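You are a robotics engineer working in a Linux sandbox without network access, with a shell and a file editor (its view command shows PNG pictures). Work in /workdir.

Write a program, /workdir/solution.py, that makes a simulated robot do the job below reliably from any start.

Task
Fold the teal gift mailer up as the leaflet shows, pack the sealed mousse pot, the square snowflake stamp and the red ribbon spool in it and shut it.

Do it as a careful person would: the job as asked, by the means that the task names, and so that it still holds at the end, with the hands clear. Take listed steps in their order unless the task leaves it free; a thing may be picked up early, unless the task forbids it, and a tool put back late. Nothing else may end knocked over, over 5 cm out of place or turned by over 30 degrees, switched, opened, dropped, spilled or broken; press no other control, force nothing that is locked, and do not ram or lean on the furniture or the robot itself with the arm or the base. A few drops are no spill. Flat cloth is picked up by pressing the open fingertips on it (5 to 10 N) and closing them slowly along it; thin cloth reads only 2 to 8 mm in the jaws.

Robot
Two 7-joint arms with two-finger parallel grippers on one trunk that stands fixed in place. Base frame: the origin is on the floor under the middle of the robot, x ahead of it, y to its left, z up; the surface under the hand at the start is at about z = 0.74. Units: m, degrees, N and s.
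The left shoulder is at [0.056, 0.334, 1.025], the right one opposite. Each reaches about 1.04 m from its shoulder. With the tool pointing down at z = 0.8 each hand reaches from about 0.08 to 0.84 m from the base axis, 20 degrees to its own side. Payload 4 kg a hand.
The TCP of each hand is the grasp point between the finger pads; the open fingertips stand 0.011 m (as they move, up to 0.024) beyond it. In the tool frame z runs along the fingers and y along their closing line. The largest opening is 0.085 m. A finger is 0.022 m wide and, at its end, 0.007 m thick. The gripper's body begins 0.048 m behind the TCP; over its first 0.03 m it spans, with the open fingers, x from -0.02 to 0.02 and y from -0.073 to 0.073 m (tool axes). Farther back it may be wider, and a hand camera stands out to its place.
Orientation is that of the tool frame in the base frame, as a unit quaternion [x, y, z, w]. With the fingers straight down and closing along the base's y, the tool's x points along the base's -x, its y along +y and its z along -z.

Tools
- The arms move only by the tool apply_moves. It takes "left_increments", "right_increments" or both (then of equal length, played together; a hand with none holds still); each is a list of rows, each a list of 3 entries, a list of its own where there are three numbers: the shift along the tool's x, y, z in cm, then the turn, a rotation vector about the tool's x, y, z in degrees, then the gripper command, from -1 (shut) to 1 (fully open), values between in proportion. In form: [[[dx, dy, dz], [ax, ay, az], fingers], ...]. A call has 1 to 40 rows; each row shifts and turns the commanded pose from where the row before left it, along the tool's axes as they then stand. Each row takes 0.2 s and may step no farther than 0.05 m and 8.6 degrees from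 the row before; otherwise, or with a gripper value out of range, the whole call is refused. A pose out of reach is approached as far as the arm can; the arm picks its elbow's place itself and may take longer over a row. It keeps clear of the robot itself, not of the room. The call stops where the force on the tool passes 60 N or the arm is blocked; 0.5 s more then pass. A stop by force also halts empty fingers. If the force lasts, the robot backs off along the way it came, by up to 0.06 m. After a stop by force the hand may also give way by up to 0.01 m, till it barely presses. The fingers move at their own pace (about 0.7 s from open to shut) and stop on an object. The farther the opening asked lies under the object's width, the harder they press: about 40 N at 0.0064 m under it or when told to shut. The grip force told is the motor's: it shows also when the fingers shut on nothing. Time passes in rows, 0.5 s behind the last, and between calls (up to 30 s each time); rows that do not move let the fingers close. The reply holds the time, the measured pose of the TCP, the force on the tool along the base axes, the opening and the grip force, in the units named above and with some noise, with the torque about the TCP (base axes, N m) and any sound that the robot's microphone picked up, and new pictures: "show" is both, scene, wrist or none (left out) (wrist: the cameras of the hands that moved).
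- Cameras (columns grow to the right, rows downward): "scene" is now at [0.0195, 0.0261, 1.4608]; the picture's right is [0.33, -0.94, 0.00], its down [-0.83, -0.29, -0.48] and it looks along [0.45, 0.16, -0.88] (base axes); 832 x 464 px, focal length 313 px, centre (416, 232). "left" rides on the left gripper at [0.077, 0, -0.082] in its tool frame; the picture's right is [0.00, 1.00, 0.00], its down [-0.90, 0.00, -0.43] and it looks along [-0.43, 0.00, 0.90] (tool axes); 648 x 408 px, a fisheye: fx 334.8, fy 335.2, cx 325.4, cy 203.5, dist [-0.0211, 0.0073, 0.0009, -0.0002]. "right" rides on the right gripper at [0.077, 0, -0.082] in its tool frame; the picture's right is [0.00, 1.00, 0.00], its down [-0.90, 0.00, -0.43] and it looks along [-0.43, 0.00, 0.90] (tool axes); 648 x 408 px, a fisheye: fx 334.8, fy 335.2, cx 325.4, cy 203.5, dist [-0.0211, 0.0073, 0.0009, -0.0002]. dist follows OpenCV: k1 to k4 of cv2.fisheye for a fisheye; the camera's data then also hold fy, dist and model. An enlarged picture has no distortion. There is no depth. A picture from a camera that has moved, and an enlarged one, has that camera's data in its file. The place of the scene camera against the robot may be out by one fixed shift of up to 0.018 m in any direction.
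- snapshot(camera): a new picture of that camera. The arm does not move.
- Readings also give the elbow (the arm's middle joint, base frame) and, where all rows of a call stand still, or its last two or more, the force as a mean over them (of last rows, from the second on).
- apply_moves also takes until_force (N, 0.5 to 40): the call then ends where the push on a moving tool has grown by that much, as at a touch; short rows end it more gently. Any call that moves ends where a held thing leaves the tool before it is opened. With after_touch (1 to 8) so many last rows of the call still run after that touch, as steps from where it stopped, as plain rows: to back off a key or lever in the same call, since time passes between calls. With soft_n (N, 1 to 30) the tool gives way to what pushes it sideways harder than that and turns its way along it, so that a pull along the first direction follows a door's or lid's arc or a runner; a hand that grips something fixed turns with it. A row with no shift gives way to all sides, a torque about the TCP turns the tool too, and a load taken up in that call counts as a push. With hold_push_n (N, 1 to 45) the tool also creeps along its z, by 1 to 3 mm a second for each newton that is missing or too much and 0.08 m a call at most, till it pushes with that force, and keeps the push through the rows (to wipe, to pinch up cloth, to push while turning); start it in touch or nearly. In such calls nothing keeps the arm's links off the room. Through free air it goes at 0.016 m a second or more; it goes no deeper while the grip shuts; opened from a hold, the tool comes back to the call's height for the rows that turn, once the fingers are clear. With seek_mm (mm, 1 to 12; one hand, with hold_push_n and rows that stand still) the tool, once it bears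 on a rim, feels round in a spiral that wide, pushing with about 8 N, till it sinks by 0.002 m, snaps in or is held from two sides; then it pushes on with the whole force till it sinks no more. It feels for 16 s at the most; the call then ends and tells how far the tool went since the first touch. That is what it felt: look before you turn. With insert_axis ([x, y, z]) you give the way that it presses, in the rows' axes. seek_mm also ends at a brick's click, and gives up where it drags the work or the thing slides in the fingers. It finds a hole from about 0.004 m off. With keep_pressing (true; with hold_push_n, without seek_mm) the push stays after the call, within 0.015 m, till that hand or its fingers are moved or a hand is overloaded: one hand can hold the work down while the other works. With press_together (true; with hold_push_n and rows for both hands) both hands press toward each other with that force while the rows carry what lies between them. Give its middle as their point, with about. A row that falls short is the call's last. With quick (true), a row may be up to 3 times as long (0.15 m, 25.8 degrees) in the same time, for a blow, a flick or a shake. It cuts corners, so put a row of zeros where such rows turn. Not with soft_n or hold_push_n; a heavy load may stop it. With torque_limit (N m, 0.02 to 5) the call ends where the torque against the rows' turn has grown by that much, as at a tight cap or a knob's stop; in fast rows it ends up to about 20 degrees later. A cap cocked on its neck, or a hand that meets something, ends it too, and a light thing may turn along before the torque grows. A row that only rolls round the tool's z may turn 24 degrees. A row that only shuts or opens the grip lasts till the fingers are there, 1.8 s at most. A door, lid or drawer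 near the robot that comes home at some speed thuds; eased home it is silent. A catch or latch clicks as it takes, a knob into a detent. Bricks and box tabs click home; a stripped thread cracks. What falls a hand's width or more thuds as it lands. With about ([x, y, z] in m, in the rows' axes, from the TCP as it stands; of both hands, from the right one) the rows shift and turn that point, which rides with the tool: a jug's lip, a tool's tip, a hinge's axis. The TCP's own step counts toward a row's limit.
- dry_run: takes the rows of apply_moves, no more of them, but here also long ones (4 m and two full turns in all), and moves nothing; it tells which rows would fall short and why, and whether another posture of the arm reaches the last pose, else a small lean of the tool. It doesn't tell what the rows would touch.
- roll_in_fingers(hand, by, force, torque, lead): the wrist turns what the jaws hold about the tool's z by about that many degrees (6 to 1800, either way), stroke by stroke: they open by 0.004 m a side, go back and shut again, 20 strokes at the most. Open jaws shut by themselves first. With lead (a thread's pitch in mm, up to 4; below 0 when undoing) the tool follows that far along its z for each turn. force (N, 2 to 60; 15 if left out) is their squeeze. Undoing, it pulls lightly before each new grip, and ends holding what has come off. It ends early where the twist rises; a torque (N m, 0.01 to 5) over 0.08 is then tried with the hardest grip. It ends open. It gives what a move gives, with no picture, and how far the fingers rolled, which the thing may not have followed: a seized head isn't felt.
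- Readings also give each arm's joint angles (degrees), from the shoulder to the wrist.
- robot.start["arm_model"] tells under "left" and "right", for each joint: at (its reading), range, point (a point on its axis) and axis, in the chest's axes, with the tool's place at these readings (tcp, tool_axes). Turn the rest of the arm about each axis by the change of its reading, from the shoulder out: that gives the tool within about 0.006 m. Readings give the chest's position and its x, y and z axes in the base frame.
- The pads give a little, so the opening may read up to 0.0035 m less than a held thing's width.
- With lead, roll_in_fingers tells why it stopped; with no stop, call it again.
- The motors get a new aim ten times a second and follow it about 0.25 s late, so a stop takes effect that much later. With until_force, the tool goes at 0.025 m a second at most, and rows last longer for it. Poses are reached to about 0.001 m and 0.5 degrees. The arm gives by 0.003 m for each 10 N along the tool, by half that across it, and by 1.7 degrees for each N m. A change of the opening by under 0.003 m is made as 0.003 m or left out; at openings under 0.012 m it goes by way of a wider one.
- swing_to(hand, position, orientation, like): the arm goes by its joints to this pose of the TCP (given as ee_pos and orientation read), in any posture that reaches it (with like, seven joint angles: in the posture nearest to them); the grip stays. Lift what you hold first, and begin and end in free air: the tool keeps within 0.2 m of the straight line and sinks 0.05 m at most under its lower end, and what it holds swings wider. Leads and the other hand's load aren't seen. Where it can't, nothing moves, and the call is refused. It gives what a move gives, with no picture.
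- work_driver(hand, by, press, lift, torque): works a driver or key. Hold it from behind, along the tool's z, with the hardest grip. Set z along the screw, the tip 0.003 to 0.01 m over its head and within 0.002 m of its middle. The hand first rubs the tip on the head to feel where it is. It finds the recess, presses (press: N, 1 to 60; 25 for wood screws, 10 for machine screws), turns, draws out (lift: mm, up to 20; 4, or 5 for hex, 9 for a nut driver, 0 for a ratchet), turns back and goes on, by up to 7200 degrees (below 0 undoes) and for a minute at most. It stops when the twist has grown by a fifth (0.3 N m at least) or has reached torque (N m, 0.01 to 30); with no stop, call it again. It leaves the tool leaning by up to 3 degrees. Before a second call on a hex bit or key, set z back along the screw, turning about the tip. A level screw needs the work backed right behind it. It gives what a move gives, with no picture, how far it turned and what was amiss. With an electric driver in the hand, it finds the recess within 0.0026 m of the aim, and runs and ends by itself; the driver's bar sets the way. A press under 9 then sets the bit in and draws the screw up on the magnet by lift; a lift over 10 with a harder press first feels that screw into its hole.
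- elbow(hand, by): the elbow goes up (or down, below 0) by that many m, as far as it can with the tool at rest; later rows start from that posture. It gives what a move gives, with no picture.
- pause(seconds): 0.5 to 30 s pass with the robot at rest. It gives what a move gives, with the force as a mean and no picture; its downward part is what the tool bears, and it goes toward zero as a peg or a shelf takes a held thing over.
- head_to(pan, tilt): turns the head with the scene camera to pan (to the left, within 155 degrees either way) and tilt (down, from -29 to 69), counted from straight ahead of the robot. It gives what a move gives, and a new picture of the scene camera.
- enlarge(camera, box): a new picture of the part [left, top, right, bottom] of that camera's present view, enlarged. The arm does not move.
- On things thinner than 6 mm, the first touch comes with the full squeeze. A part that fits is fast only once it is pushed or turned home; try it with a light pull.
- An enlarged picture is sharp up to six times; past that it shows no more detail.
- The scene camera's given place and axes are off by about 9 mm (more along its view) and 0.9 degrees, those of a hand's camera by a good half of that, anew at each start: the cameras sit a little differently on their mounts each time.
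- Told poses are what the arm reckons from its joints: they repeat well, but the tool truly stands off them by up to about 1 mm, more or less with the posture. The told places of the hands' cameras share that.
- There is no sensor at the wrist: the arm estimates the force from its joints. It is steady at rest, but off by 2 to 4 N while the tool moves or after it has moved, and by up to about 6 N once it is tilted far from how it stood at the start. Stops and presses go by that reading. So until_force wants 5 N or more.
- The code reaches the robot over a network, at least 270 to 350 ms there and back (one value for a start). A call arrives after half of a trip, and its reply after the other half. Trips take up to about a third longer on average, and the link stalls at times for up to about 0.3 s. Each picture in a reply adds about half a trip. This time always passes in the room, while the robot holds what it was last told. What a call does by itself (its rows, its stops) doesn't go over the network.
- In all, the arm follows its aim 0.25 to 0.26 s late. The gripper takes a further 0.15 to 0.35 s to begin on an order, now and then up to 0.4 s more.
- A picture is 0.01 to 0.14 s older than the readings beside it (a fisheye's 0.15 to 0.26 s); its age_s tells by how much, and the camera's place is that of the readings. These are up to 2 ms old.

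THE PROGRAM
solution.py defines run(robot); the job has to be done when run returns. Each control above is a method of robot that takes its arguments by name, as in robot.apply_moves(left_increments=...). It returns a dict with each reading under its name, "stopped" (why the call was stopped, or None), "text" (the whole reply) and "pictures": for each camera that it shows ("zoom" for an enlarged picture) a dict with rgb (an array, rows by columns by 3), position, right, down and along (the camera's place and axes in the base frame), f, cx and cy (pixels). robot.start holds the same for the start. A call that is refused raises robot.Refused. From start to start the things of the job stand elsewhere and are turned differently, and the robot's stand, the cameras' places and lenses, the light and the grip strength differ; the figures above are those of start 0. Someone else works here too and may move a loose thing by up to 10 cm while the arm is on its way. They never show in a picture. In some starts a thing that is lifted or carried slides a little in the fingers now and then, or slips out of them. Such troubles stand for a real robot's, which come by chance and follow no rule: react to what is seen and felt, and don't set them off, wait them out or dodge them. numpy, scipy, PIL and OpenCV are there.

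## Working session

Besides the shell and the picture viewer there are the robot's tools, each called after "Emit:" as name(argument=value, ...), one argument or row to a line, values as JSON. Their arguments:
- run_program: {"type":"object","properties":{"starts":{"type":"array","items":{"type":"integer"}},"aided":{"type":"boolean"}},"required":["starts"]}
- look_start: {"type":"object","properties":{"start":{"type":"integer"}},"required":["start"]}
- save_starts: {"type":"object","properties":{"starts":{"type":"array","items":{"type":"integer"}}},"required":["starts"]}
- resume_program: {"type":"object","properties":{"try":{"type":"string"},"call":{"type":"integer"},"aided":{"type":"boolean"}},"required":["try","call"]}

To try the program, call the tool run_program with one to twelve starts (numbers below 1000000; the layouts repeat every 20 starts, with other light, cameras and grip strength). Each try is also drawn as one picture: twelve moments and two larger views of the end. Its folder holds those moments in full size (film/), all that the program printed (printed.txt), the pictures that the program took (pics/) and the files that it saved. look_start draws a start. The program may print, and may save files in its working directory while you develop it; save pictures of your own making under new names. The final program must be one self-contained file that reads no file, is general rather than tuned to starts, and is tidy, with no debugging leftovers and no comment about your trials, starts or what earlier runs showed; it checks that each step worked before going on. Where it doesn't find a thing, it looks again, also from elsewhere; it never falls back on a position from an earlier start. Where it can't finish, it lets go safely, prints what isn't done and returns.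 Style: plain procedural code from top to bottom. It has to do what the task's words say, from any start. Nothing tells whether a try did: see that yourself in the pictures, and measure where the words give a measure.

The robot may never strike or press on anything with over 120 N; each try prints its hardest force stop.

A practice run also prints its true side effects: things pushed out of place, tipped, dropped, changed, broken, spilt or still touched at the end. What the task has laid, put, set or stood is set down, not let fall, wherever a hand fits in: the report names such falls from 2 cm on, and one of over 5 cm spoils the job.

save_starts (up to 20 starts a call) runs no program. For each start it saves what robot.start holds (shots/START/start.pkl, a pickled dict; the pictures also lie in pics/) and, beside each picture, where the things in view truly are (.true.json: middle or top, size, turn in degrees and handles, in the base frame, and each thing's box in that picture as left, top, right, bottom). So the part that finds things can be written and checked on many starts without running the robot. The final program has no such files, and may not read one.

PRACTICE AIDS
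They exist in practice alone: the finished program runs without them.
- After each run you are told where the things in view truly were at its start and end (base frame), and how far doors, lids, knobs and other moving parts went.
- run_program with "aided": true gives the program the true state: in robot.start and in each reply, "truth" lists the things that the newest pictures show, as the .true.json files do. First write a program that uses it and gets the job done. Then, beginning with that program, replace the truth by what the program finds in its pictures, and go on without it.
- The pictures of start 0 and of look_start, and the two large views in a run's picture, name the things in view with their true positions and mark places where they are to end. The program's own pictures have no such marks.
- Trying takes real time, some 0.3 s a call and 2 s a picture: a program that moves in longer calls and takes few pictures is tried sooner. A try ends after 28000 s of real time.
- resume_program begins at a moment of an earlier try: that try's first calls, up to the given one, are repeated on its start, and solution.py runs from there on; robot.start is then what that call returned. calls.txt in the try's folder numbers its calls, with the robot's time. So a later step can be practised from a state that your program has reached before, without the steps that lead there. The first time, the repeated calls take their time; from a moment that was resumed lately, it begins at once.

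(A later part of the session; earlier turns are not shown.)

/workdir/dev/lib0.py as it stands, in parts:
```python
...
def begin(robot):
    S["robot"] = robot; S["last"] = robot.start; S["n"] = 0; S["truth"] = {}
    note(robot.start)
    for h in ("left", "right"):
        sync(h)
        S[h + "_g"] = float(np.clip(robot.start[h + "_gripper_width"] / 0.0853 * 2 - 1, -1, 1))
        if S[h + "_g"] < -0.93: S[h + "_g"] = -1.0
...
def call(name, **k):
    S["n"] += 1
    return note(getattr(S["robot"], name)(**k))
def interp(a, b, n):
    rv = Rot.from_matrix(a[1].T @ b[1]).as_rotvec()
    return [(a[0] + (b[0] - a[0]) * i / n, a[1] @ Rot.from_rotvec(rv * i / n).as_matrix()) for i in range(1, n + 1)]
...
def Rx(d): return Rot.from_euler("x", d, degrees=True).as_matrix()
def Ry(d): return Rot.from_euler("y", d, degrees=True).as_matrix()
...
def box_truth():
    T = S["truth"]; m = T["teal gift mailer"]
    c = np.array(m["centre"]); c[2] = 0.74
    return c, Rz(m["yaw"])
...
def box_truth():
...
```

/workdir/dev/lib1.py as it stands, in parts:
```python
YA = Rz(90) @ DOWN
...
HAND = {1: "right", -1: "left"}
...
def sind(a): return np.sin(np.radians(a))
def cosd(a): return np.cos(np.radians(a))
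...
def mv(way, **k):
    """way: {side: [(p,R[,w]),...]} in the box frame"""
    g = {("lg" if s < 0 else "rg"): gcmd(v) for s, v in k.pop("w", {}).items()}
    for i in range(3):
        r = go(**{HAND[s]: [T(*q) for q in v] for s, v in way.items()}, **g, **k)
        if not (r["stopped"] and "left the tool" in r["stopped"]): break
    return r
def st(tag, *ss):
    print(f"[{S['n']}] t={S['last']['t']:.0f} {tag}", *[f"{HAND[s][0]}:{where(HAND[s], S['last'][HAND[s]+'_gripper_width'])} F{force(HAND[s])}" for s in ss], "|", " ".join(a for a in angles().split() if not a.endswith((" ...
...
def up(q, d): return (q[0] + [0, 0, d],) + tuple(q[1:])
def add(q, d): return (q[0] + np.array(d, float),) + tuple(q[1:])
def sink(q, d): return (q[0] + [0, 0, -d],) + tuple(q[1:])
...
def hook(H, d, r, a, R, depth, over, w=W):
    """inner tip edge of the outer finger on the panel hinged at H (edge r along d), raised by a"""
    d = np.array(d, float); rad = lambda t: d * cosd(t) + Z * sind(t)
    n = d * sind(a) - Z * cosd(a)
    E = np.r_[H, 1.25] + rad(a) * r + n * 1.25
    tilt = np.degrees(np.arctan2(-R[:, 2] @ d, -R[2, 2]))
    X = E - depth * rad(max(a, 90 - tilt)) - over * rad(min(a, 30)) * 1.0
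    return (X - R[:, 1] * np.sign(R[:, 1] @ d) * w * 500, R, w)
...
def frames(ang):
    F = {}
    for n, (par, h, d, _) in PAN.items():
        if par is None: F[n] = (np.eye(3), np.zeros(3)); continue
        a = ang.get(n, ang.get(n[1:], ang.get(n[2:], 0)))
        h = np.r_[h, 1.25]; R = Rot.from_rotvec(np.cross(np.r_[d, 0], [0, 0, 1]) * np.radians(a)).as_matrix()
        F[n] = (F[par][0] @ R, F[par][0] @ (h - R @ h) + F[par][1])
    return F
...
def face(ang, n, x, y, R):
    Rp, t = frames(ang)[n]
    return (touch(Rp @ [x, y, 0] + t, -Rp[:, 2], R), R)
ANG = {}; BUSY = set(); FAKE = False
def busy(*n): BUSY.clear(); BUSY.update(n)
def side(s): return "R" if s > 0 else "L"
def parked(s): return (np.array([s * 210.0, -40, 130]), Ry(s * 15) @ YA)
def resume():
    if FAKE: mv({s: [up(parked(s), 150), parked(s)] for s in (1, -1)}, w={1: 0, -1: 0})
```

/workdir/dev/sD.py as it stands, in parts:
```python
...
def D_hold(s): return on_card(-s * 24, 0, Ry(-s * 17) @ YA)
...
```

```bash
cd /workdir/dev; tail -1 ../runs/028_start7/calls.txt; cat > sE.py <<'EOF'
FING = np.array([(0, 0), (4, 0), (6.5, 2.5), (13, 7)], float)
def stand_walls():
    box_truth(); hold = D_hold(1); over = (hold[0] + [0, -15, 90], Ry(-17) @ Rx(5) @ YA); busy()
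    R = Ry(25) @ Rx(-5) @ YA
    q = lambda a: face(dict(ANG, back=a), "Rwing", 102, 186, R)
    mv({1: [add(q(58), (100, -60, 0)), add(q(58), (90, 0, 0)), q(58)], -1: [over, up(hold, 12)]}, w={1: 0, -1: 0}, step=0.04, turn=8)
    mv({-1: [sink(hold, 10)]}, step=0.008); busy("Rwing", "lid", "tuck")
    mv({1: [q(a) for a in (70, 80, 90, 100)]}, step=0.015); st("back", 1)
    mv({1: [q(a) for a in (85, 70)] + [add(q(70), (90, 0, 0))]}, step=0.03); st("let go", 1); ANG["back"] = 80; busy()
    R = Ry(20) @ Rx(10) @ YA
    q = lambda a: face(dict(ANG, front=a), "front", 50, -101, R)
    mv({1: [parked(1), add(q(55), (40, -10, 60)), q(55)]}, step=0.04); busy("front")
    mv({1: [q(a) for a in (70, 80, 90, 98)]}, step=0.008); st("front", 1)
    mv({1: [q(a) for a in (85, 65)] + [add(q(65), (40, -10, 70))]}, step=0.02); st("let go", 1); ANG["front"] = 80; busy()
def E_hook(s, a, over, depth, tilt):
    return hook((s * 93.2, 0), (s, 0, 0), 121, a, Ry(s * tilt) @ YA, depth, over)
def E_roll(s, th, psi, lean, w, d=36):
    """inner finger on the inner wall's outer face"""
    k = side(s); Rp, t = frames({k + "outer": th, k + "top": psi / 2, k + "inner": psi / 2})[k + "inner"]
    X = Rp @ [s * (158 + d), 0, 0] + t; n = -Rp[:, 2]; R = Ry(s * lean) @ YA
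    out = np.array([s * cosd(lean), 0, -sind(lean)])
    X = X + n * max(-(-y * out - z * R[:, 2]) @ n for y, z in FING)
    if w is None: w = (94.7 - s * X[0]) / cosd(lean)
    return (X + out * w / 2, R, w / 1000)
def stage_E(s):
    k = side(s); flap = (k + "outer", k + "top", k + "inner"); box_truth(); busy()
    start = E_hook(s, 0, -7, 1.2, 6)
    mv({s: [up(start, 100), up(start, 12)]}, w={s: W}, step=0.04, turn=8)
    mv({s: [start]}, step=0.004); busy(*flap)
    mv({s: [E_hook(s, 0, 4, 1.2, 6)]}, step=0.003); st("in", s)
    for A in ((3, 6, 10, 15, 20), (25, 30, 35, 40)):
        mv({s: [E_hook(s, a, 4, 1.2, 6) for a in A]}, step=0.008); st(A[-1], s)
    mv({s: [E_hook(s, a, -10, 0, 18 - a * 0.3) for a in (40, 30, 20, 10)] + [E_hook(s, 7, -10, 13, 18)]}, step=0.02); st("rel", s)
    for A in ((7, 12, 20, 30, 40), (50, 60, 70, 80, 90), (100,)):
        mv({s: [E_hook(s, a, np.interp(a, (30, 60), (4, 0)), np.interp(a, (30, 60), (13, 22)), 18) for a in A]}, step=0.012); st(A[-1], s)
    call("pause", seconds=2)
    mv({s: [E_hook(s, a, 0, 22, 18) for a in (85, 70, 55)] + [E_hook(s, 48, 0, 0, 18), E_hook(s, 48, -25, -30, 18)]}, step=0.025); st("let go", s)
    ANG.update({k + "outer": 50, k + "top": 4, k + "inner": 4}); busy()
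    q = E_roll(s, 35, 0, 35, 57, 44)
    mv({s: [add(q, (s * 30, 0, 60)), add(q, (s * 15, 0, 0))]}, w={s: 0.057}, step=0.03); st("out", s); busy(*flap)
    for A in (((50, 5), (65, 8), (80, 12), (91, 15)), ((91, 30), (91, 45), (91, 60)), ((91, 75), (91, 90))):
        mv({s: [E_roll(s, th, psi, 35, 57, np.interp(psi, (30, 90), (44, 36))) for th, psi in A]}, step=0.01); st(A[-1], s)
    for psi in (105, 120, 135, 150, 165, 180):
        q = E_roll(s, 90, psi, 35 * (180 - psi) / 90, None)
        r = mv({s: [q]}, w={s: q[2]}, step=0.003, turn=2); st(f"{psi} w={q[2]*1000:.1f}/{r[HAND[s]+'_gripper_width']} g={r[HAND[s]+'_grip_force']} {[l for l in r['text'].splitlines() if 'sound' in l or 'click' in l]}", s)
    return q
EOF
cat > m.py <<'EOF'
def run(robot):
    begin(robot); box_truth(); ANG.update(front=72, back=70, ear=91); resume()
    stand_walls()
    q = stage_E(1)
    call("snapshot", camera="right"); call("snapshot", camera="scene"); st("end")
EOF
./mk.sh lib0.py lib1.py sA.py sB.py sC.py sD.py sE.py m.py; python3 fake.py
```

```text
59 177.2 s snapshot
!! call 17 line 287 (2 rows): {'hands': (1, 10.7)}
!! call 28 line 297 (3 rows): {'right padM/Rfear': (1, 2.9), 'right padM/Rbear': (1, 2.9)}
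!! call 29 line 297 (3 rows): {'right padM/Rfear': (1, 3.0), 'right padM/Rbear': (1, 3.0), 'right padP/Rfear': (2, 2.9), 'right padP/Rbear': (2, 2.9)}
calls 31 time 64
```

```bash
cd /workdir; ls; ls dev
```

```text
__pycache__
dev
pics
runs
shots
solution.py
start0
cam.py
chk.py
e1.py
e2.py
e3.py
e4.py
e5.py
e6.py
e7.py
fake.py
geo.py
kin.py
lib0.py
lib1.py
m.py
mk.sh
sA.py
sB.py
sC.py
sD.py
sE.py
t1.py
```

```bash
cd /workdir; cat dev/lib0.py; cat dev/lib1.py
```

```text
import numpy as np, pickle, time
from scipy.spatial.transform import Rotation as Rot
np.set_printoptions(precision=4, suppress=True, linewidth=160)
S = {}
def begin(robot):
    S["robot"] = robot; S["last"] = robot.start; S["n"] = 0; S["truth"] = {}
    note(robot.start)
    for h in ("left", "right"):
        sync(h)
        S[h + "_g"] = float(np.clip(robot.start[h + "_gripper_width"] / 0.0853 * 2 - 1, -1, 1))
        if S[h + "_g"] < -0.93: S[h + "_g"] = -1.0
def note(r):
    if "left_ee_pos" in r: S["last"] = r
    for t in r.get("truth", []) or []:
        S["truth"][t["name"].replace("teal gift mailer ", "")] = dict(t, at=r.get("t"))
    return r
def meas(h):
    r = S["last"]
    return np.array(r[h + "_ee_pos"]), Rot.from_quat(r[h + "_orientation"]).as_matrix()
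def sync(h):
    S[h] = meas(h)
def call(name, **k):
    S["n"] += 1
    return note(getattr(S["robot"], name)(**k))
def interp(a, b, n):
    rv = Rot.from_matrix(a[1].T @ b[1]).as_rotvec()
    return [(a[0] + (b[0] - a[0]) * i / n, a[1] @ Rot.from_rotvec(rv * i / n).as_matrix()) for i in range(1, n + 1)]
def nsteps(a, b, step, turn):
    return int(max(1, np.ceil(np.linalg.norm(b[0] - a[0]) / step), np.ceil(np.degrees(Rot.from_matrix(a[1].T @ b[1]).magnitude()) / turn)))
def rows_of(a, poses, g):
    out = []
    for i, b in enumerate(poses):
        out.append([(a[1].T @ (b[0] - a[0]) * 100).tolist(), np.degrees(Rot.from_matrix(a[1].T @ b[1]).as_rotvec()).tolist(), float(g[i] if np.ndim(g) else g)])
        a = b
    return out
def go(left=None, right=None, step=0.03, turn=7.0, lg=None, rg=None, **k):
    """left/right: list of (p,R) way points, equal number"""
    W = {h: ([w] if isinstance(w, tuple) else w) for h, w in (("left", left), ("right", right)) if w is not None}
    m = max(len(v) for v in W.values()); W = {h: list(v) + [v[-1]] * (m - len(v)) for h, v in W.items()}
    if lg is not None: S["left_g"] = lg
    if rg is not None: S["right_g"] = rg
    P = {h: [] for h in W}; cur = {h: S[h] for h in W}
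    for i in range(len(next(iter(W.values())))):
        n = max(nsteps(cur[h], W[h][i], step, turn) for h in W)
        for h in W:
            P[h] += interp(cur[h], W[h][i], n); cur[h] = W[h][i]
    N = len(next(iter(P.values())))
    for s in range(0, N, 40):
        a = {h + "_increments": rows_of(S[h], P[h][s:s + 40], S[h + "_g"]) for h in W}
        kk = dict(k)
        if s + 40 < N: kk.pop("show", None)
        r = call("apply_moves", **a, **kk)
        for h in W: S[h] = P[h][s:s + 40][-1]
        for h in W:
            e = np.linalg.norm(meas(h)[0] - S[h][0]) * 1000; f = np.linalg.norm(r[h + "_force"]); ea = np.degrees(Rot.from_matrix(meas(h)[1].T @ S[h][1]).magnitude())
            if not r["stopped"] and (e > 4 + f / 1.1 or ea > 6):
                print(f"  SHORT [{S['n']}] {h} by {e:.0f}mm {ea:.0f}deg F={f:.0f} q={r[h + '_joint angles']}"); sync(h)
        if r["stopped"]:
            print("  stopped:", r["stopped"][:70]) if "as was asked" not in r["stopped"] else None
            for h in W: sync(h)
            break
    return r
def Rz(d): return Rot.from_euler("z", d, degrees=True).as_matrix()
def Rx(d): return Rot.from_euler("x", d, degrees=True).as_matrix()
def Ry(d): return Rot.from_euler("y", d, degrees=True).as_matrix()
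DOWN = np.diag([-1.0, 1.0, -1.0])
def tip_len(w):
    y = 0.037 - (0.0853 - w) / 2
    return 0.011 + np.sqrt(0.0575 ** 2 - y * y) - 0.044
def gcmd(w): return float(np.clip(w / 0.0853 * 2 - 1, -1, 1))
def angles():
    t = S["last"].get("t")
    return " ".join(f"{n.replace('left ','L').replace('right ','R').replace(' wall','').replace(' ','')}={v['now']:.0f}" for n, v in S["truth"].items() if "now" in v and v["at"] == t)
def show(tag, *hs):
    r = S["last"]
    s = f"[{S['n']}] t={r['t']:.1f} {tag}:"
    for h in hs:
        p, R = meas(h)
        s += f" {h[0]} p={p} err={((p - S[h][0]) * 1000).round(1)} F={np.array(r[h + '_force'])} w={r[h + '_gripper_width']}"
    print(s)
def box_truth():
    T = S["truth"]; m = T["teal gift mailer"]
    c = np.array(m["centre"]); c[2] = 0.74
    return c, Rz(m["yaw"])
PIV = {"front wall": (0, -56.5), "back wall": (0, 56.5), "left outer wall": (-93.2, 0), "right outer wall": (93.2, 0)}
def box_truth():
    T = S["truth"]; m = T["teal gift mailer"]
    c = np.array(m["centre"][:2]); yaw = np.radians(m["yaw"])
    A, b = [[1, 0, 0], [0, 1, 0], [0, 0, 0.1]], [0, 0, 0]
    R = Rz(m["yaw"])[:2, :2]
    for n, l in PIV.items():
        if n in T and T[n]["at"] == m["at"]:
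            v = R @ np.array(l) / 1000; e = np.array(T[n]["pivot"][:2]) - c - v
            A += [[1, 0, -v[1]], [0, 1, v[0]]]; b += list(e)
    d = np.linalg.lstsq(np.array(A), np.array(b), rcond=None)[0]
    S["c"], S["B"] = np.r_[c + d[:2], 0.74], Rz(np.degrees(yaw + d[2]))
    return S["c"], S["B"]
def P(x, y, z): return S["c"] + S["B"] @ np.array([x, y, z]) / 1000
def tip(p, R, w=0, off=(0, 0)): return (p - R @ np.array([off[0], off[1], tip_len(w)]), R)
def where(h, w=0, off=(0, 0)): m = meas(h); return (S["B"].T @ (m[0] + m[1] @ np.array([off[0], off[1], tip_len(w)]) - S["c"]) * 1000).round(1)
def force(h): return (S["B"].T @ S["last"][h + "_force"]).round(1)
def ang(n): t = S["truth"].get(n); return t["now"] if t and t["at"] == S["last"]["t"] else None
W = 0.0853
YA = Rz(90) @ DOWN
def YB(s): return DOWN if s > 0 else Rz(180) @ DOWN
HAND = {1: "right", -1: "left"}
TIP = np.array([[x, y * k, -s] for x in (-11, 11) for k in (-1, 1) for y, s in ((4, 0), (6.5, 2.5), (13, 7))], float)
def sind(a): return np.sin(np.radians(a))
def cosd(a): return np.cos(np.radians(a))
def T(p, R, w=0): return tip(P(*p), S["B"] @ R, w)
def touch(X, n, R):
    n = np.array(n, float)
    return np.array(X, float) + n * (-(TIP @ R.T) @ n).max()
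def mv(way, **k):
    """way: {side: [(p,R[,w]),...]} in the box frame"""
    g = {("lg" if s < 0 else "rg"): gcmd(v) for s, v in k.pop("w", {}).items()}
    for i in range(3):
        r = go(**{HAND[s]: [T(*q) for q in v] for s, v in way.items()}, **g, **k)
        if not (r["stopped"] and "left the tool" in r["stopped"]): break
    return r
def st(tag, *ss):
    print(f"[{S['n']}] t={S['last']['t']:.0f} {tag}", *[f"{HAND[s][0]}:{where(HAND[s], S['last'][HAND[s]+'_gripper_width'])} F{force(HAND[s])}" for s in ss], "|", " ".join(a for a in angles().split() if not a.endswith(("=0", "=-0"))))
def boxst():
    c0, B0 = S["c"].copy(), S["B"].copy(); c, B = box_truth()
    print("   box moved", (B0.T @ (c - c0) * 1000).round(1)[:2], round(np.degrees(np.arctan2((B0.T @ B)[1, 0], (B0.T @ B)[0, 0])), 1), "tilt", S["truth"]["teal gift mailer"]["tilt"], "elb", S["last"]["right_elbow"], S["last"]["left_elbow"])
def on_card(x, y, R, z=2.5): return (touch((x, y, z), (0, 0, 1), R), R)
def up(q, d): return (q[0] + [0, 0, d],) + tuple(q[1:])
def add(q, d): return (q[0] + np.array(d, float),) + tuple(q[1:])
def sink(q, d): return (q[0] + [0, 0, -d],) + tuple(q[1:])
def here(s):
    p, R = S[HAND[s]]; w = max(0, (S[HAND[s] + "_g"] + 1) / 2 * W)
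    return (S["B"].T @ (p + R[:, 2] * tip_len(w) - S["c"]) * 1000, S["B"].T @ R, w)
def rot(axis, a): return Rot.from_rotvec(np.array(axis, float) * np.radians(a)).as_matrix()
Z = np.array([0, 0, 1.0])
def hook(H, d, r, a, R, depth, over, w=W):
    """inner tip edge of the outer finger on the panel hinged at H (edge r along d), raised by a"""
    d = np.array(d, float); rad = lambda t: d * cosd(t) + Z * sind(t)
    n = d * sind(a) - Z * cosd(a)
    E = np.r_[H, 1.25] + rad(a) * r + n * 1.25
    tilt = np.degrees(np.arctan2(-R[:, 2] @ d, -R[2, 2]))
    X = E - depth * rad(max(a, 90 - tilt)) - over * rad(min(a, 30)) * 1.0
    return (X - R[:, 1] * np.sign(R[:, 1] @ d) * w * 500, R, w)
def mir(p, sx=1, sy=1): return [(x * sx, y * sy) for x, y in p]
def sym(p): return p + mir(p[::-1], -1)
EAR = [(90, 59.6), (139, 59.6), (142.5, 63.6), (142.5, 96), (118.5, 110), (90, 111.5)]
WING = [(82, 117), (88, 118), (100, 125), (112, 136), (121, 149), (128, 163), (132, 180), (132, 199), (82, 217)]
PAN = {"base": (None, None, None, sym([(93.2, -56.5), (93.2, 56.5)])),
       "front": ("base", (0, -56.5), (0, -1), sym([(91, -56.5), (91, -115.2), (10.5, -115.2), (7.4, -107.8), (0.1, -104.7)])),
       "back": ("base", (0, 56.5), (0, 1), sym([(91, 56.5), (91, 114.6)])),
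       "lid": ("back", (0, 114.6), (0, 1), sym([(82.2, 114.6), (82.2, 224)])),
       "tuck": ("lid", (0, 224), (0, 1), sym([(77, 224), (77, 252.4), (75.3, 260.8), (70.6, 268), (63.4, 272.7), (55, 274.4)]))}
for s, n in ((1, "R"), (-1, "L")):
    PAN[n + "fear"] = ("front", (90 * s, 0), (s, 0), mir(EAR, s, -1))
    PAN[n + "bear"] = ("back", (90 * s, 0), (s, 0), mir(EAR, s, 1))
    PAN[n + "outer"] = ("base", (93.2 * s, 0), (s, 0), mir([(93.2, -57.6), (151.2, -57.6), (151.2, 57.6), (93.2, 57.6)], s))
    PAN[n + "top"] = (n + "outer", (151.2 * s, 0), (s, 0), mir([(151.2, -53.4), (158, -53.4), (158, 53.4), (151.2, 53.4)], s))
    PAN[n + "inner"] = (n + "top", (158 * s, 0), (s, 0), mir([(158, -53.4), (214.2, -50.6), (214.2, -40), (217.4, -39), (217.4, -20), (214.2, -19), (214.2, 19), (217.4, 20), (217.4, 39), (214.2, 40), (214.2, 50.6), (158, 53.4)], s))
    PAN[n + "wing"] = ("lid", (82 * s, 0), (s, 0), mir(WING, s))
def frames(ang):
    F = {}
    for n, (par, h, d, _) in PAN.items():
        if par is None: F[n] = (np.eye(3), np.zeros(3)); continue
        a = ang.get(n, ang.get(n[1:], ang.get(n[2:], 0)))
        h = np.r_[h, 1.25]; R = Rot.from_rotvec(np.cross(np.r_[d, 0], [0, 0, 1]) * np.radians(a)).as_matrix()
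        F[n] = (F[par][0] @ R, F[par][0] @ (h - R @ h) + F[par][1])
    return F
def pt(ang, n, x, y, z=1.25): R, t = frames(ang)[n]; return R @ [x, y, z] + t
def face(ang, n, x, y, R):
    Rp, t = frames(ang)[n]
    return (touch(Rp @ [x, y, 0] + t, -Rp[:, 2], R), R)
ANG = {}; BUSY = set(); FAKE = False
def busy(*n): BUSY.clear(); BUSY.update(n)
def side(s): return "R" if s > 0 else "L"
def parked(s): return (np.array([s * 210.0, -40, 130]), Ry(s * 15) @ YA)
def resume():
    if FAKE: mv({s: [up(parked(s), 150), parked(s)] for s in (1, -1)}, w={1: 0, -1: 0})
```

```bash
cd /workdir; for f in sA sB sC sD sE m; do echo "#### $f"; cat dev/$f.py; done; cat dev/mk.sh; cat dev/fake.py
```

```text
#### sA
def yaw_of(B): return np.degrees(np.arctan2(B[1, 0], B[0, 0]))
def stage_A(goal):
    for i in range(3):
        c, B = box_truth(); d = -90 - yaw_of(B); shift = np.r_[goal, 0.74] - c
        if abs(d) < 3 and np.linalg.norm(shift) < 0.01: break
        at = (-122, 0); R = YB(-1)
        mv({-1: [((*at, 60), R, W), ((*at, 10), R, W)]}, w={-1: W}, step=0.04, turn=8)
        mv({-1: [((*at, -5), R, W)]}, step=0.004)
        way = [tip(c + shift * k + Rz(d * k) @ B @ np.r_[at, -5] / 1000, Rz(d * k) @ B @ R, W) for k in np.linspace(0, 1, 5)[1:]]
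        go(left=way, step=0.02, turn=5); st("dragged", -1)
        for j in range(2): go(left=(way[-1][0] + [0, 0, 0.06], way[-1][1]))
        c, B = box_truth(); print("A", c, yaw_of(B))
#### sB
def B_push(a, over, depth, tilt=18):
    R = Ry(np.interp(a, (55, 90), (0, 18))) @ Rx(tilt) @ YB(1)
    return hook((np.interp(a, (55, 90), (25, 55)), -56.5), (0, -1, 0), 58.7, a, R, depth, over)
def B_hold(): return on_card(0, 10, Ry(-27) @ Rx(-24) @ YA)
def stage_B():
    box_truth(); hold = B_hold(); start = B_push(0, -7, 1.2, 6)
    mv({-1: [up(hold, 80), up(hold, 12)], 1: [up(start, 80), up(start, 12)]}, w={1: W, -1: 0}, step=0.04, turn=8)
    mv({-1: [sink(hold, 17)], 1: [start]}, step=0.004); st("hold", 1, -1)
    mv({-1: [add(hold, (0, -7, -17))], 1: [B_push(0, 11, 1.2, 6)]}, step=0.003); st("in", 1, -1)
    mv({1: [B_push(a, 11, 1.2, 6) for a in range(4, 50, 4)]}, step=0.004); st("up", 1)
    mv({-1: [add(hold, (0, -2, -17))], 1: [B_push(48, -8, 0, 6), B_push(30, -8, 0), B_push(14, -8, 12)]}, step=0.01); st("rel", 1)
    for A in ((14, 20, 25, 30, 35, 40), (50, 60, 70, 80, 90), (100, 110, 120, 130, 141)):
        mv({1: [B_push(a, np.interp(a, (30, 60), (6, 3)), 12) for a in A]}, step=0.006 if A[0] < 45 else 0.01); st(A[-1], 1, -1)
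    call("pause", seconds=5); st("dwell", 1)
    mv({1: [B_push(a, 0, 12) for a in (125, 110, 95, 80, 65)]}, step=0.015); st("let go", 1)
    mv({1: [add(B_push(65, 0, 12), (20, -10, 70))], -1: [up(hold, 90)]}); boxst()
#### sC
def C_push(a, over, depth, tilt=18):
    R = Ry(-np.interp(a, (55, 80), (0, 12))) @ Rz(np.interp(a, (55, 80), (20, 0))) @ Rx(-tilt) @ YB(-1)
    return hook((-107, 56.5), (0, 1, 0), 151.7, a, R, depth, over)
def C_hold(): return on_card(10, 10, Ry(33) @ YA)
def C_hold2(): return on_card(138, 0, Ry(35) @ YA)
def stage_C():
    box_truth(); hold = C_hold(); start = C_push(0, -7, 1.2, 6)
    mv({1: [up(hold, 90), up(hold, 12)], -1: [up(start, 90), up(start, 12)]}, w={1: 0, -1: W}, step=0.04, turn=8)
    mv({1: [sink(hold, 14)], -1: [start]}, step=0.004); st("hold", 1, -1)
    mv({-1: [C_push(0, 5, 1.2, 6)]}, step=0.003); st("in", 1, -1)
    for A in ((2, 4, 7, 10, 15, 20, 25, 30, 35, 40),):
        mv({-1: [C_push(a, 5, 1.2, 6) for a in A]}, step=0.01); st(A[-1], -1)
    mv({-1: [C_push(a, -10, 0, 18 - a * 0.3) for a in (40, 30, 20, 10)] + [C_push(6, -10, 14)]}, step=0.02); st("rel", -1)
    for A in ((6, 10, 15, 20, 25, 30, 35, 40, 50, 60, 70, 78),):
        mv({-1: [C_push(a, np.interp(a, (30, 60), (4, 0)), np.interp(a, (30, 60), (14, 20))) for a in A]}, step=0.012); st(A[-1], 1, -1)
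    call("pause", seconds=2)
    mv({-1: [C_push(a, 0, 20) for a in (70, 60, 50, 40, 32)]}, step=0.02); st("back", -1)
    h2 = C_hold2()
    mv({1: [up(hold, 12), up(h2, 12)]}); mv({1: [sink(h2, 12)]}, step=0.004); st("hold2", 1, -1); boxst()
    for A in ((40, 50, 60, 70, 80, 90, 100, 110, 120, 130, 140), (147,)):
        mv({-1: [C_push(a, 0, 22) for a in A]}, step=0.02); st(A[-1], 1, -1)
    call("pause", seconds=8); st("dwell", -1)
    mv({-1: [C_push(a, 0, 22) for a in (130, 120, 110, 100, 90, 80, 75)]}, step=0.025); st("let go", -1)
    mv({-1: [add(C_push(75, 0, 22), (-70, 0, 20))], 1: [up(h2, 60)]}); boxst()
#### sD
def D_push(s, f, a, over=0):
    n = side(s) + ("fear" if f < 0 else "bear")
    R = Ry(s * (np.interp(a, (60, 130), (45, 35)) if f > 0 else 20)) @ Rx(np.interp(a, (30, 130), (-8, 14) if f > 0 else (8, -4))) @ YA
    return face(dict(ANG, **{n: a}), n, s * 130, f * np.interp(a, (0, 90, 150), (80, 74, 80)), R)
def D_hold(s): return on_card(-s * 24, 0, Ry(-s * 17) @ YA)
def stage_D(s, tops=(160, 160)):
    box_truth(); hold = D_hold(s); over = (hold[0] + [0, -15, 90], Ry(-s * 17) @ Rx(5) @ YA)
    for f, top in zip((1, -1), tops):
        n = side(s) + ("fear" if f < 0 else "bear")
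        start = D_push(s, f, -20); pre = add(start, (s * 50, 0, 20)); busy()
        if f > 0:
            mv({s: [(parked(s)[0], pre[1]), pre], -s: [over, up(hold, 12)]}, w={1: 0, -1: 0}, step=0.04, turn=8)
            mv({s: [start], -s: [sink(hold, 8)]}, step=0.008)
        else: mv({s: [add(here(s), (s * 30, 0, 0)), pre, start]}, step=0.03, turn=8)
        busy(n)
        mv({s: [D_push(s, f, a) for a in list(range(0, top, 15)) + [top]]}, step=0.012); st(top, s)
        call("pause", seconds=5); st("dwell", s)
        mv({s: [D_push(s, f, a) for a in range(top - 15, 60, -15)] + [add(D_push(s, f, 60), (s * 25, 0, 15))]}, step=0.015); st("let go", s)
        ANG[n] = 92
    busy(); mv({s: [parked(s)], -s: [over, parked(-s)]}, step=0.04); boxst()
def shift_box(goal):
    c, B = box_truth(); d = B.T @ (np.r_[goal, 0.74] - c) * 1000; R = Ry(15) @ YA
    q = on_card(10, -5, R)
    mv({1: [up(q, 100), up(q, 12)]}, w={1: 0}, step=0.04, turn=8); mv({1: [sink(q, 5)]}, step=0.005); mv({1: [add(sink(q, 5), d)], -1: [add(here(-1), d)]}, step=0.015); mv({1: [add(up(q, 100), d), add(parked(1), d)]}); boxst()
#### sE
FING = np.array([(0, 0), (4, 0), (6.5, 2.5), (13, 7)], float)
def stand_walls():
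    box_truth(); hold = D_hold(1); over = (hold[0] + [0, -15, 90], Ry(-17) @ Rx(5) @ YA); busy()
    R = Ry(25) @ Rx(-5) @ YA
    q = lambda a: face(dict(ANG, back=a), "Rwing", 102, 186, R)
    mv({1: [add(q(58), (100, -60, 0)), add(q(58), (90, 0, 0)), q(58)], -1: [over, up(hold, 12)]}, w={1: 0, -1: 0}, step=0.04, turn=8)
    mv({-1: [sink(hold, 10)]}, step=0.008); busy("Rwing", "lid", "tuck")
    mv({1: [q(a) for a in (70, 80, 90, 100)]}, step=0.015); st("back", 1)
    mv({1: [q(a) for a in (85, 70)] + [add(q(70), (90, 0, 0))]}, step=0.03); st("let go", 1); ANG["back"] = 80; busy()
    R = Ry(20) @ Rx(10) @ YA
    q = lambda a: face(dict(ANG, front=a), "front", 50, -101, R)
    mv({1: [parked(1), add(q(55), (40, -10, 60)), q(55)]}, step=0.04); busy("front")
    mv({1: [q(a) for a in (70, 80, 90, 98)]}, step=0.008); st("front", 1)
    mv({1: [q(a) for a in (85, 65)] + [add(q(65), (40, -10, 70))]}, step=0.02); st("let go", 1); ANG["front"] = 80; busy()
def E_hook(s, a, over, depth, tilt):
    return hook((s * 93.2, 0), (s, 0, 0), 121, a, Ry(s * tilt) @ YA, depth, over)
def E_roll(s, th, psi, lean, w, d=36):
    """inner finger on the inner wall's outer face"""
    k = side(s); Rp, t = frames({k + "outer": th, k + "top": psi / 2, k + "inner": psi / 2})[k + "inner"]
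    X = Rp @ [s * (158 + d), 0, 0] + t; n = -Rp[:, 2]; R = Ry(s * lean) @ YA
    out = np.array([s * cosd(lean), 0, -sind(lean)])
    X = X + n * max(-(-y * out - z * R[:, 2]) @ n for y, z in FING)
    if w is None: w = (94.7 - s * X[0]) / cosd(lean)
    return (X + out * w / 2, R, w / 1000)
def stage_E(s):
    k = side(s); flap = (k + "outer", k + "top", k + "inner"); box_truth(); busy()
    start = E_hook(s, 0, -7, 1.2, 6)
    mv({s: [up(start, 100), up(start, 12)]}, w={s: W}, step=0.04, turn=8)
    mv({s: [start]}, step=0.004); busy(*flap)
    mv({s: [E_hook(s, 0, 4, 1.2, 6)]}, step=0.003); st("in", s)
    for A in ((3, 6, 10, 15, 20), (25, 30, 35, 40)):
        mv({s: [E_hook(s, a, 4, 1.2, 6) for a in A]}, step=0.008); st(A[-1], s)
    mv({s: [E_hook(s, a, -10, 0, 18 - a * 0.3) for a in (40, 30, 20, 10)] + [E_hook(s, 7, -10, 13, 18)]}, step=0.02); st("rel", s)
    for A in ((7, 12, 20, 30, 40), (50, 60, 70, 80, 90), (100,)):
        mv({s: [E_hook(s, a, np.interp(a, (30, 60), (4, 0)), np.interp(a, (30, 60), (13, 22)), 18) for a in A]}, step=0.012); st(A[-1], s)
    call("pause", seconds=2)
    mv({s: [E_hook(s, a, 0, 22, 18) for a in (85, 70, 55)] + [E_hook(s, 48, 0, 0, 18), E_hook(s, 48, -25, -30, 18)]}, step=0.025); st("let go", s)
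    ANG.update({k + "outer": 50, k + "top": 4, k + "inner": 4}); busy()
    q = E_roll(s, 35, 0, 35, 57, 44)
    mv({s: [add(q, (s * 30, 0, 60)), add(q, (s * 15, 0, 0))]}, w={s: 0.057}, step=0.03); st("out", s); busy(*flap)
    for A in (((50, 5), (65, 8), (80, 12), (91, 15)), ((91, 30), (91, 45), (91, 60)), ((91, 75), (91, 90))):
        mv({s: [E_roll(s, th, psi, 35, 57, np.interp(psi, (30, 90), (44, 36))) for th, psi in A]}, step=0.01); st(A[-1], s)
    for psi in (105, 120, 135, 150, 165, 180):
        q = E_roll(s, 90, psi, 35 * (180 - psi) / 90, None)
        r = mv({s: [q]}, w={s: q[2]}, step=0.003, turn=2); st(f"{psi} w={q[2]*1000:.1f}/{r[HAND[s]+'_gripper_width']} g={r[HAND[s]+'_grip_force']} {[l for l in r['text'].splitlines() if 'sound' in l or 'click' in l]}", s)
    return q
#### m
def run(robot):
    begin(robot); box_truth(); ANG.update(front=72, back=70, ear=91); resume()
    stand_walls()
    q = stage_E(1)
    call("snapshot", camera="right"); call("snapshot", camera="scene"); st("end")
#!/bin/bash
cd /workdir/dev; cat "$@" > ../solution.py; python3 -m py_compile ../solution.py
"""kinematic stand-in: python3 fake.py [cx cy]; checks solution.py's rows against its ANG / BUSY"""
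import sys, numpy as np, geo, kin
from scipy.spatial.transform import Rotation as Rot
G = {}
exec(open("/workdir/solution.py").read(), G)
class Fake:
    class Refused(Exception): pass
    def __init__(s, c):
        s.c = np.r_[c, 0.74]; s.t = 0; s.n = 0
        s.q = dict(left=np.array([-42.2, 27.1, -71.6, 89.4, 25.9, 82.3, 148.9]), right=np.array([-1.0, 34.0, -40.3, 77.1, 21.7, 76.7, 140.7]))
        s.p = {h: kin.fk(h, s.q[h]) for h in s.q}; s.w = dict(left=0.0853, right=0.0853); s.start = s.reply()
    def reply(s):
        r = dict(t=s.t, stopped=None, text="", pictures={}, truth=[dict(name="teal gift mailer", centre=list(s.c), yaw=-90, tilt=0)])
        for n, p in (("sealed mousse pot", (0.374, -0.161)), ("square snowflake stamp", (0.442, -0.169)), ("red ribbon spool", (0.557, -0.13))): r["truth"].append(dict(name=n, centre=[*p, 0.752], yaw=-80))
        for h in s.q: r.update({h + "_ee_pos": list(s.p[h][0]), h + "_orientation": Rot.from_matrix(s.p[h][1]).as_quat(), h + "_force": np.zeros(3), h + "_gripper_width": s.w[h], h + "_grip_force": 0, h + "_elbow": 0, h + "_joint angles": s.q[h].round()})
        return r
    def snapshot(s, **k): s.n += 1; return s.reply()
    enlarge = snapshot
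    def pause(s, seconds): s.n += 1; s.t += seconds; return s.reply()
    def apply_moves(s, **k):
        s.n += 1; B = geo.Rz(-90); bad = {}
        rows = {h: k[h + "_increments"] for h in s.q if h + "_increments" in k}; N = len(next(iter(rows.values())))
        for i in range(N):
            for h, rr in rows.items():
                d, a, g = rr[i]; p, R = s.p[h]; assert np.linalg.norm(d) <= 5 and np.linalg.norm(a) <= 8.6
                s.p[h] = (p + R @ np.array(d) / 100, R @ Rot.from_rotvec(np.radians(a)).as_matrix())
                s.w[h] += np.clip((g + 1) / 2 * 0.0853 - s.w[h], -0.024, 0.024) * (i > 0 or N == 1)
                s.q[h], e = kin.ik(h, *s.p[h], s.q[h], 10)
                wr = np.linalg.norm(kin.fk(h, s.q[h], True)[2][5] - kin.fk(h, s.q[h], True)[2][1])
                if e > 2e-3: bad[h + " IK"] = (i, round(e * 1000), s.q[h].round().tolist())
            Q = {h: (B.T @ (s.p[h][0] + s.p[h][1][:, 2] * G["tip_len"](s.w[h]) - s.c) * 1000, B.T @ s.p[h][1], s.w[h] * 1000) for h in s.q}
            for h in rows:
                for kk, v in geo.clear(G["ANG"], *Q[h], lim=3, skip=G["BUSY"]).items():
                    if kk.startswith(("pad", "fol")) and Q[h][0][2] < 22 and (kk.endswith(("base", "table")) or G["ANG"].get(kk.split("/")[1], 0) == 0 and kk.endswith(("outer", "top", "inner"))): continue
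                    if v < bad.get(h + " " + kk, (0, 99))[1]: bad[h + " " + kk] = (i, v)
            d = geo.between(Q["left"], Q["right"])
            if d < bad.get("hands", (0, 15))[1]: bad["hands"] = (i, d)
        for h, rr in rows.items(): s.w[h] = (rr[-1][2] + 1) / 2 * 0.0853
        s.t += N * 0.2 + 0.9
        if bad: sys.stdout.write(f"!! call {s.n} line {[f.lineno for f in __import__('traceback').extract_stack() if f.name.startswith(('stage', 'shift', 'run'))][-1]} ({N} rows): {bad}\n")
        return s.reply()
G["print"] = lambda *a, **k: None
rob = Fake([float(v) for v in sys.argv[1:3]] or (0.48, 0.14)); G["FAKE"] = True
G["run"](rob); print("calls", rob.n, "time", round(rob.t))
```

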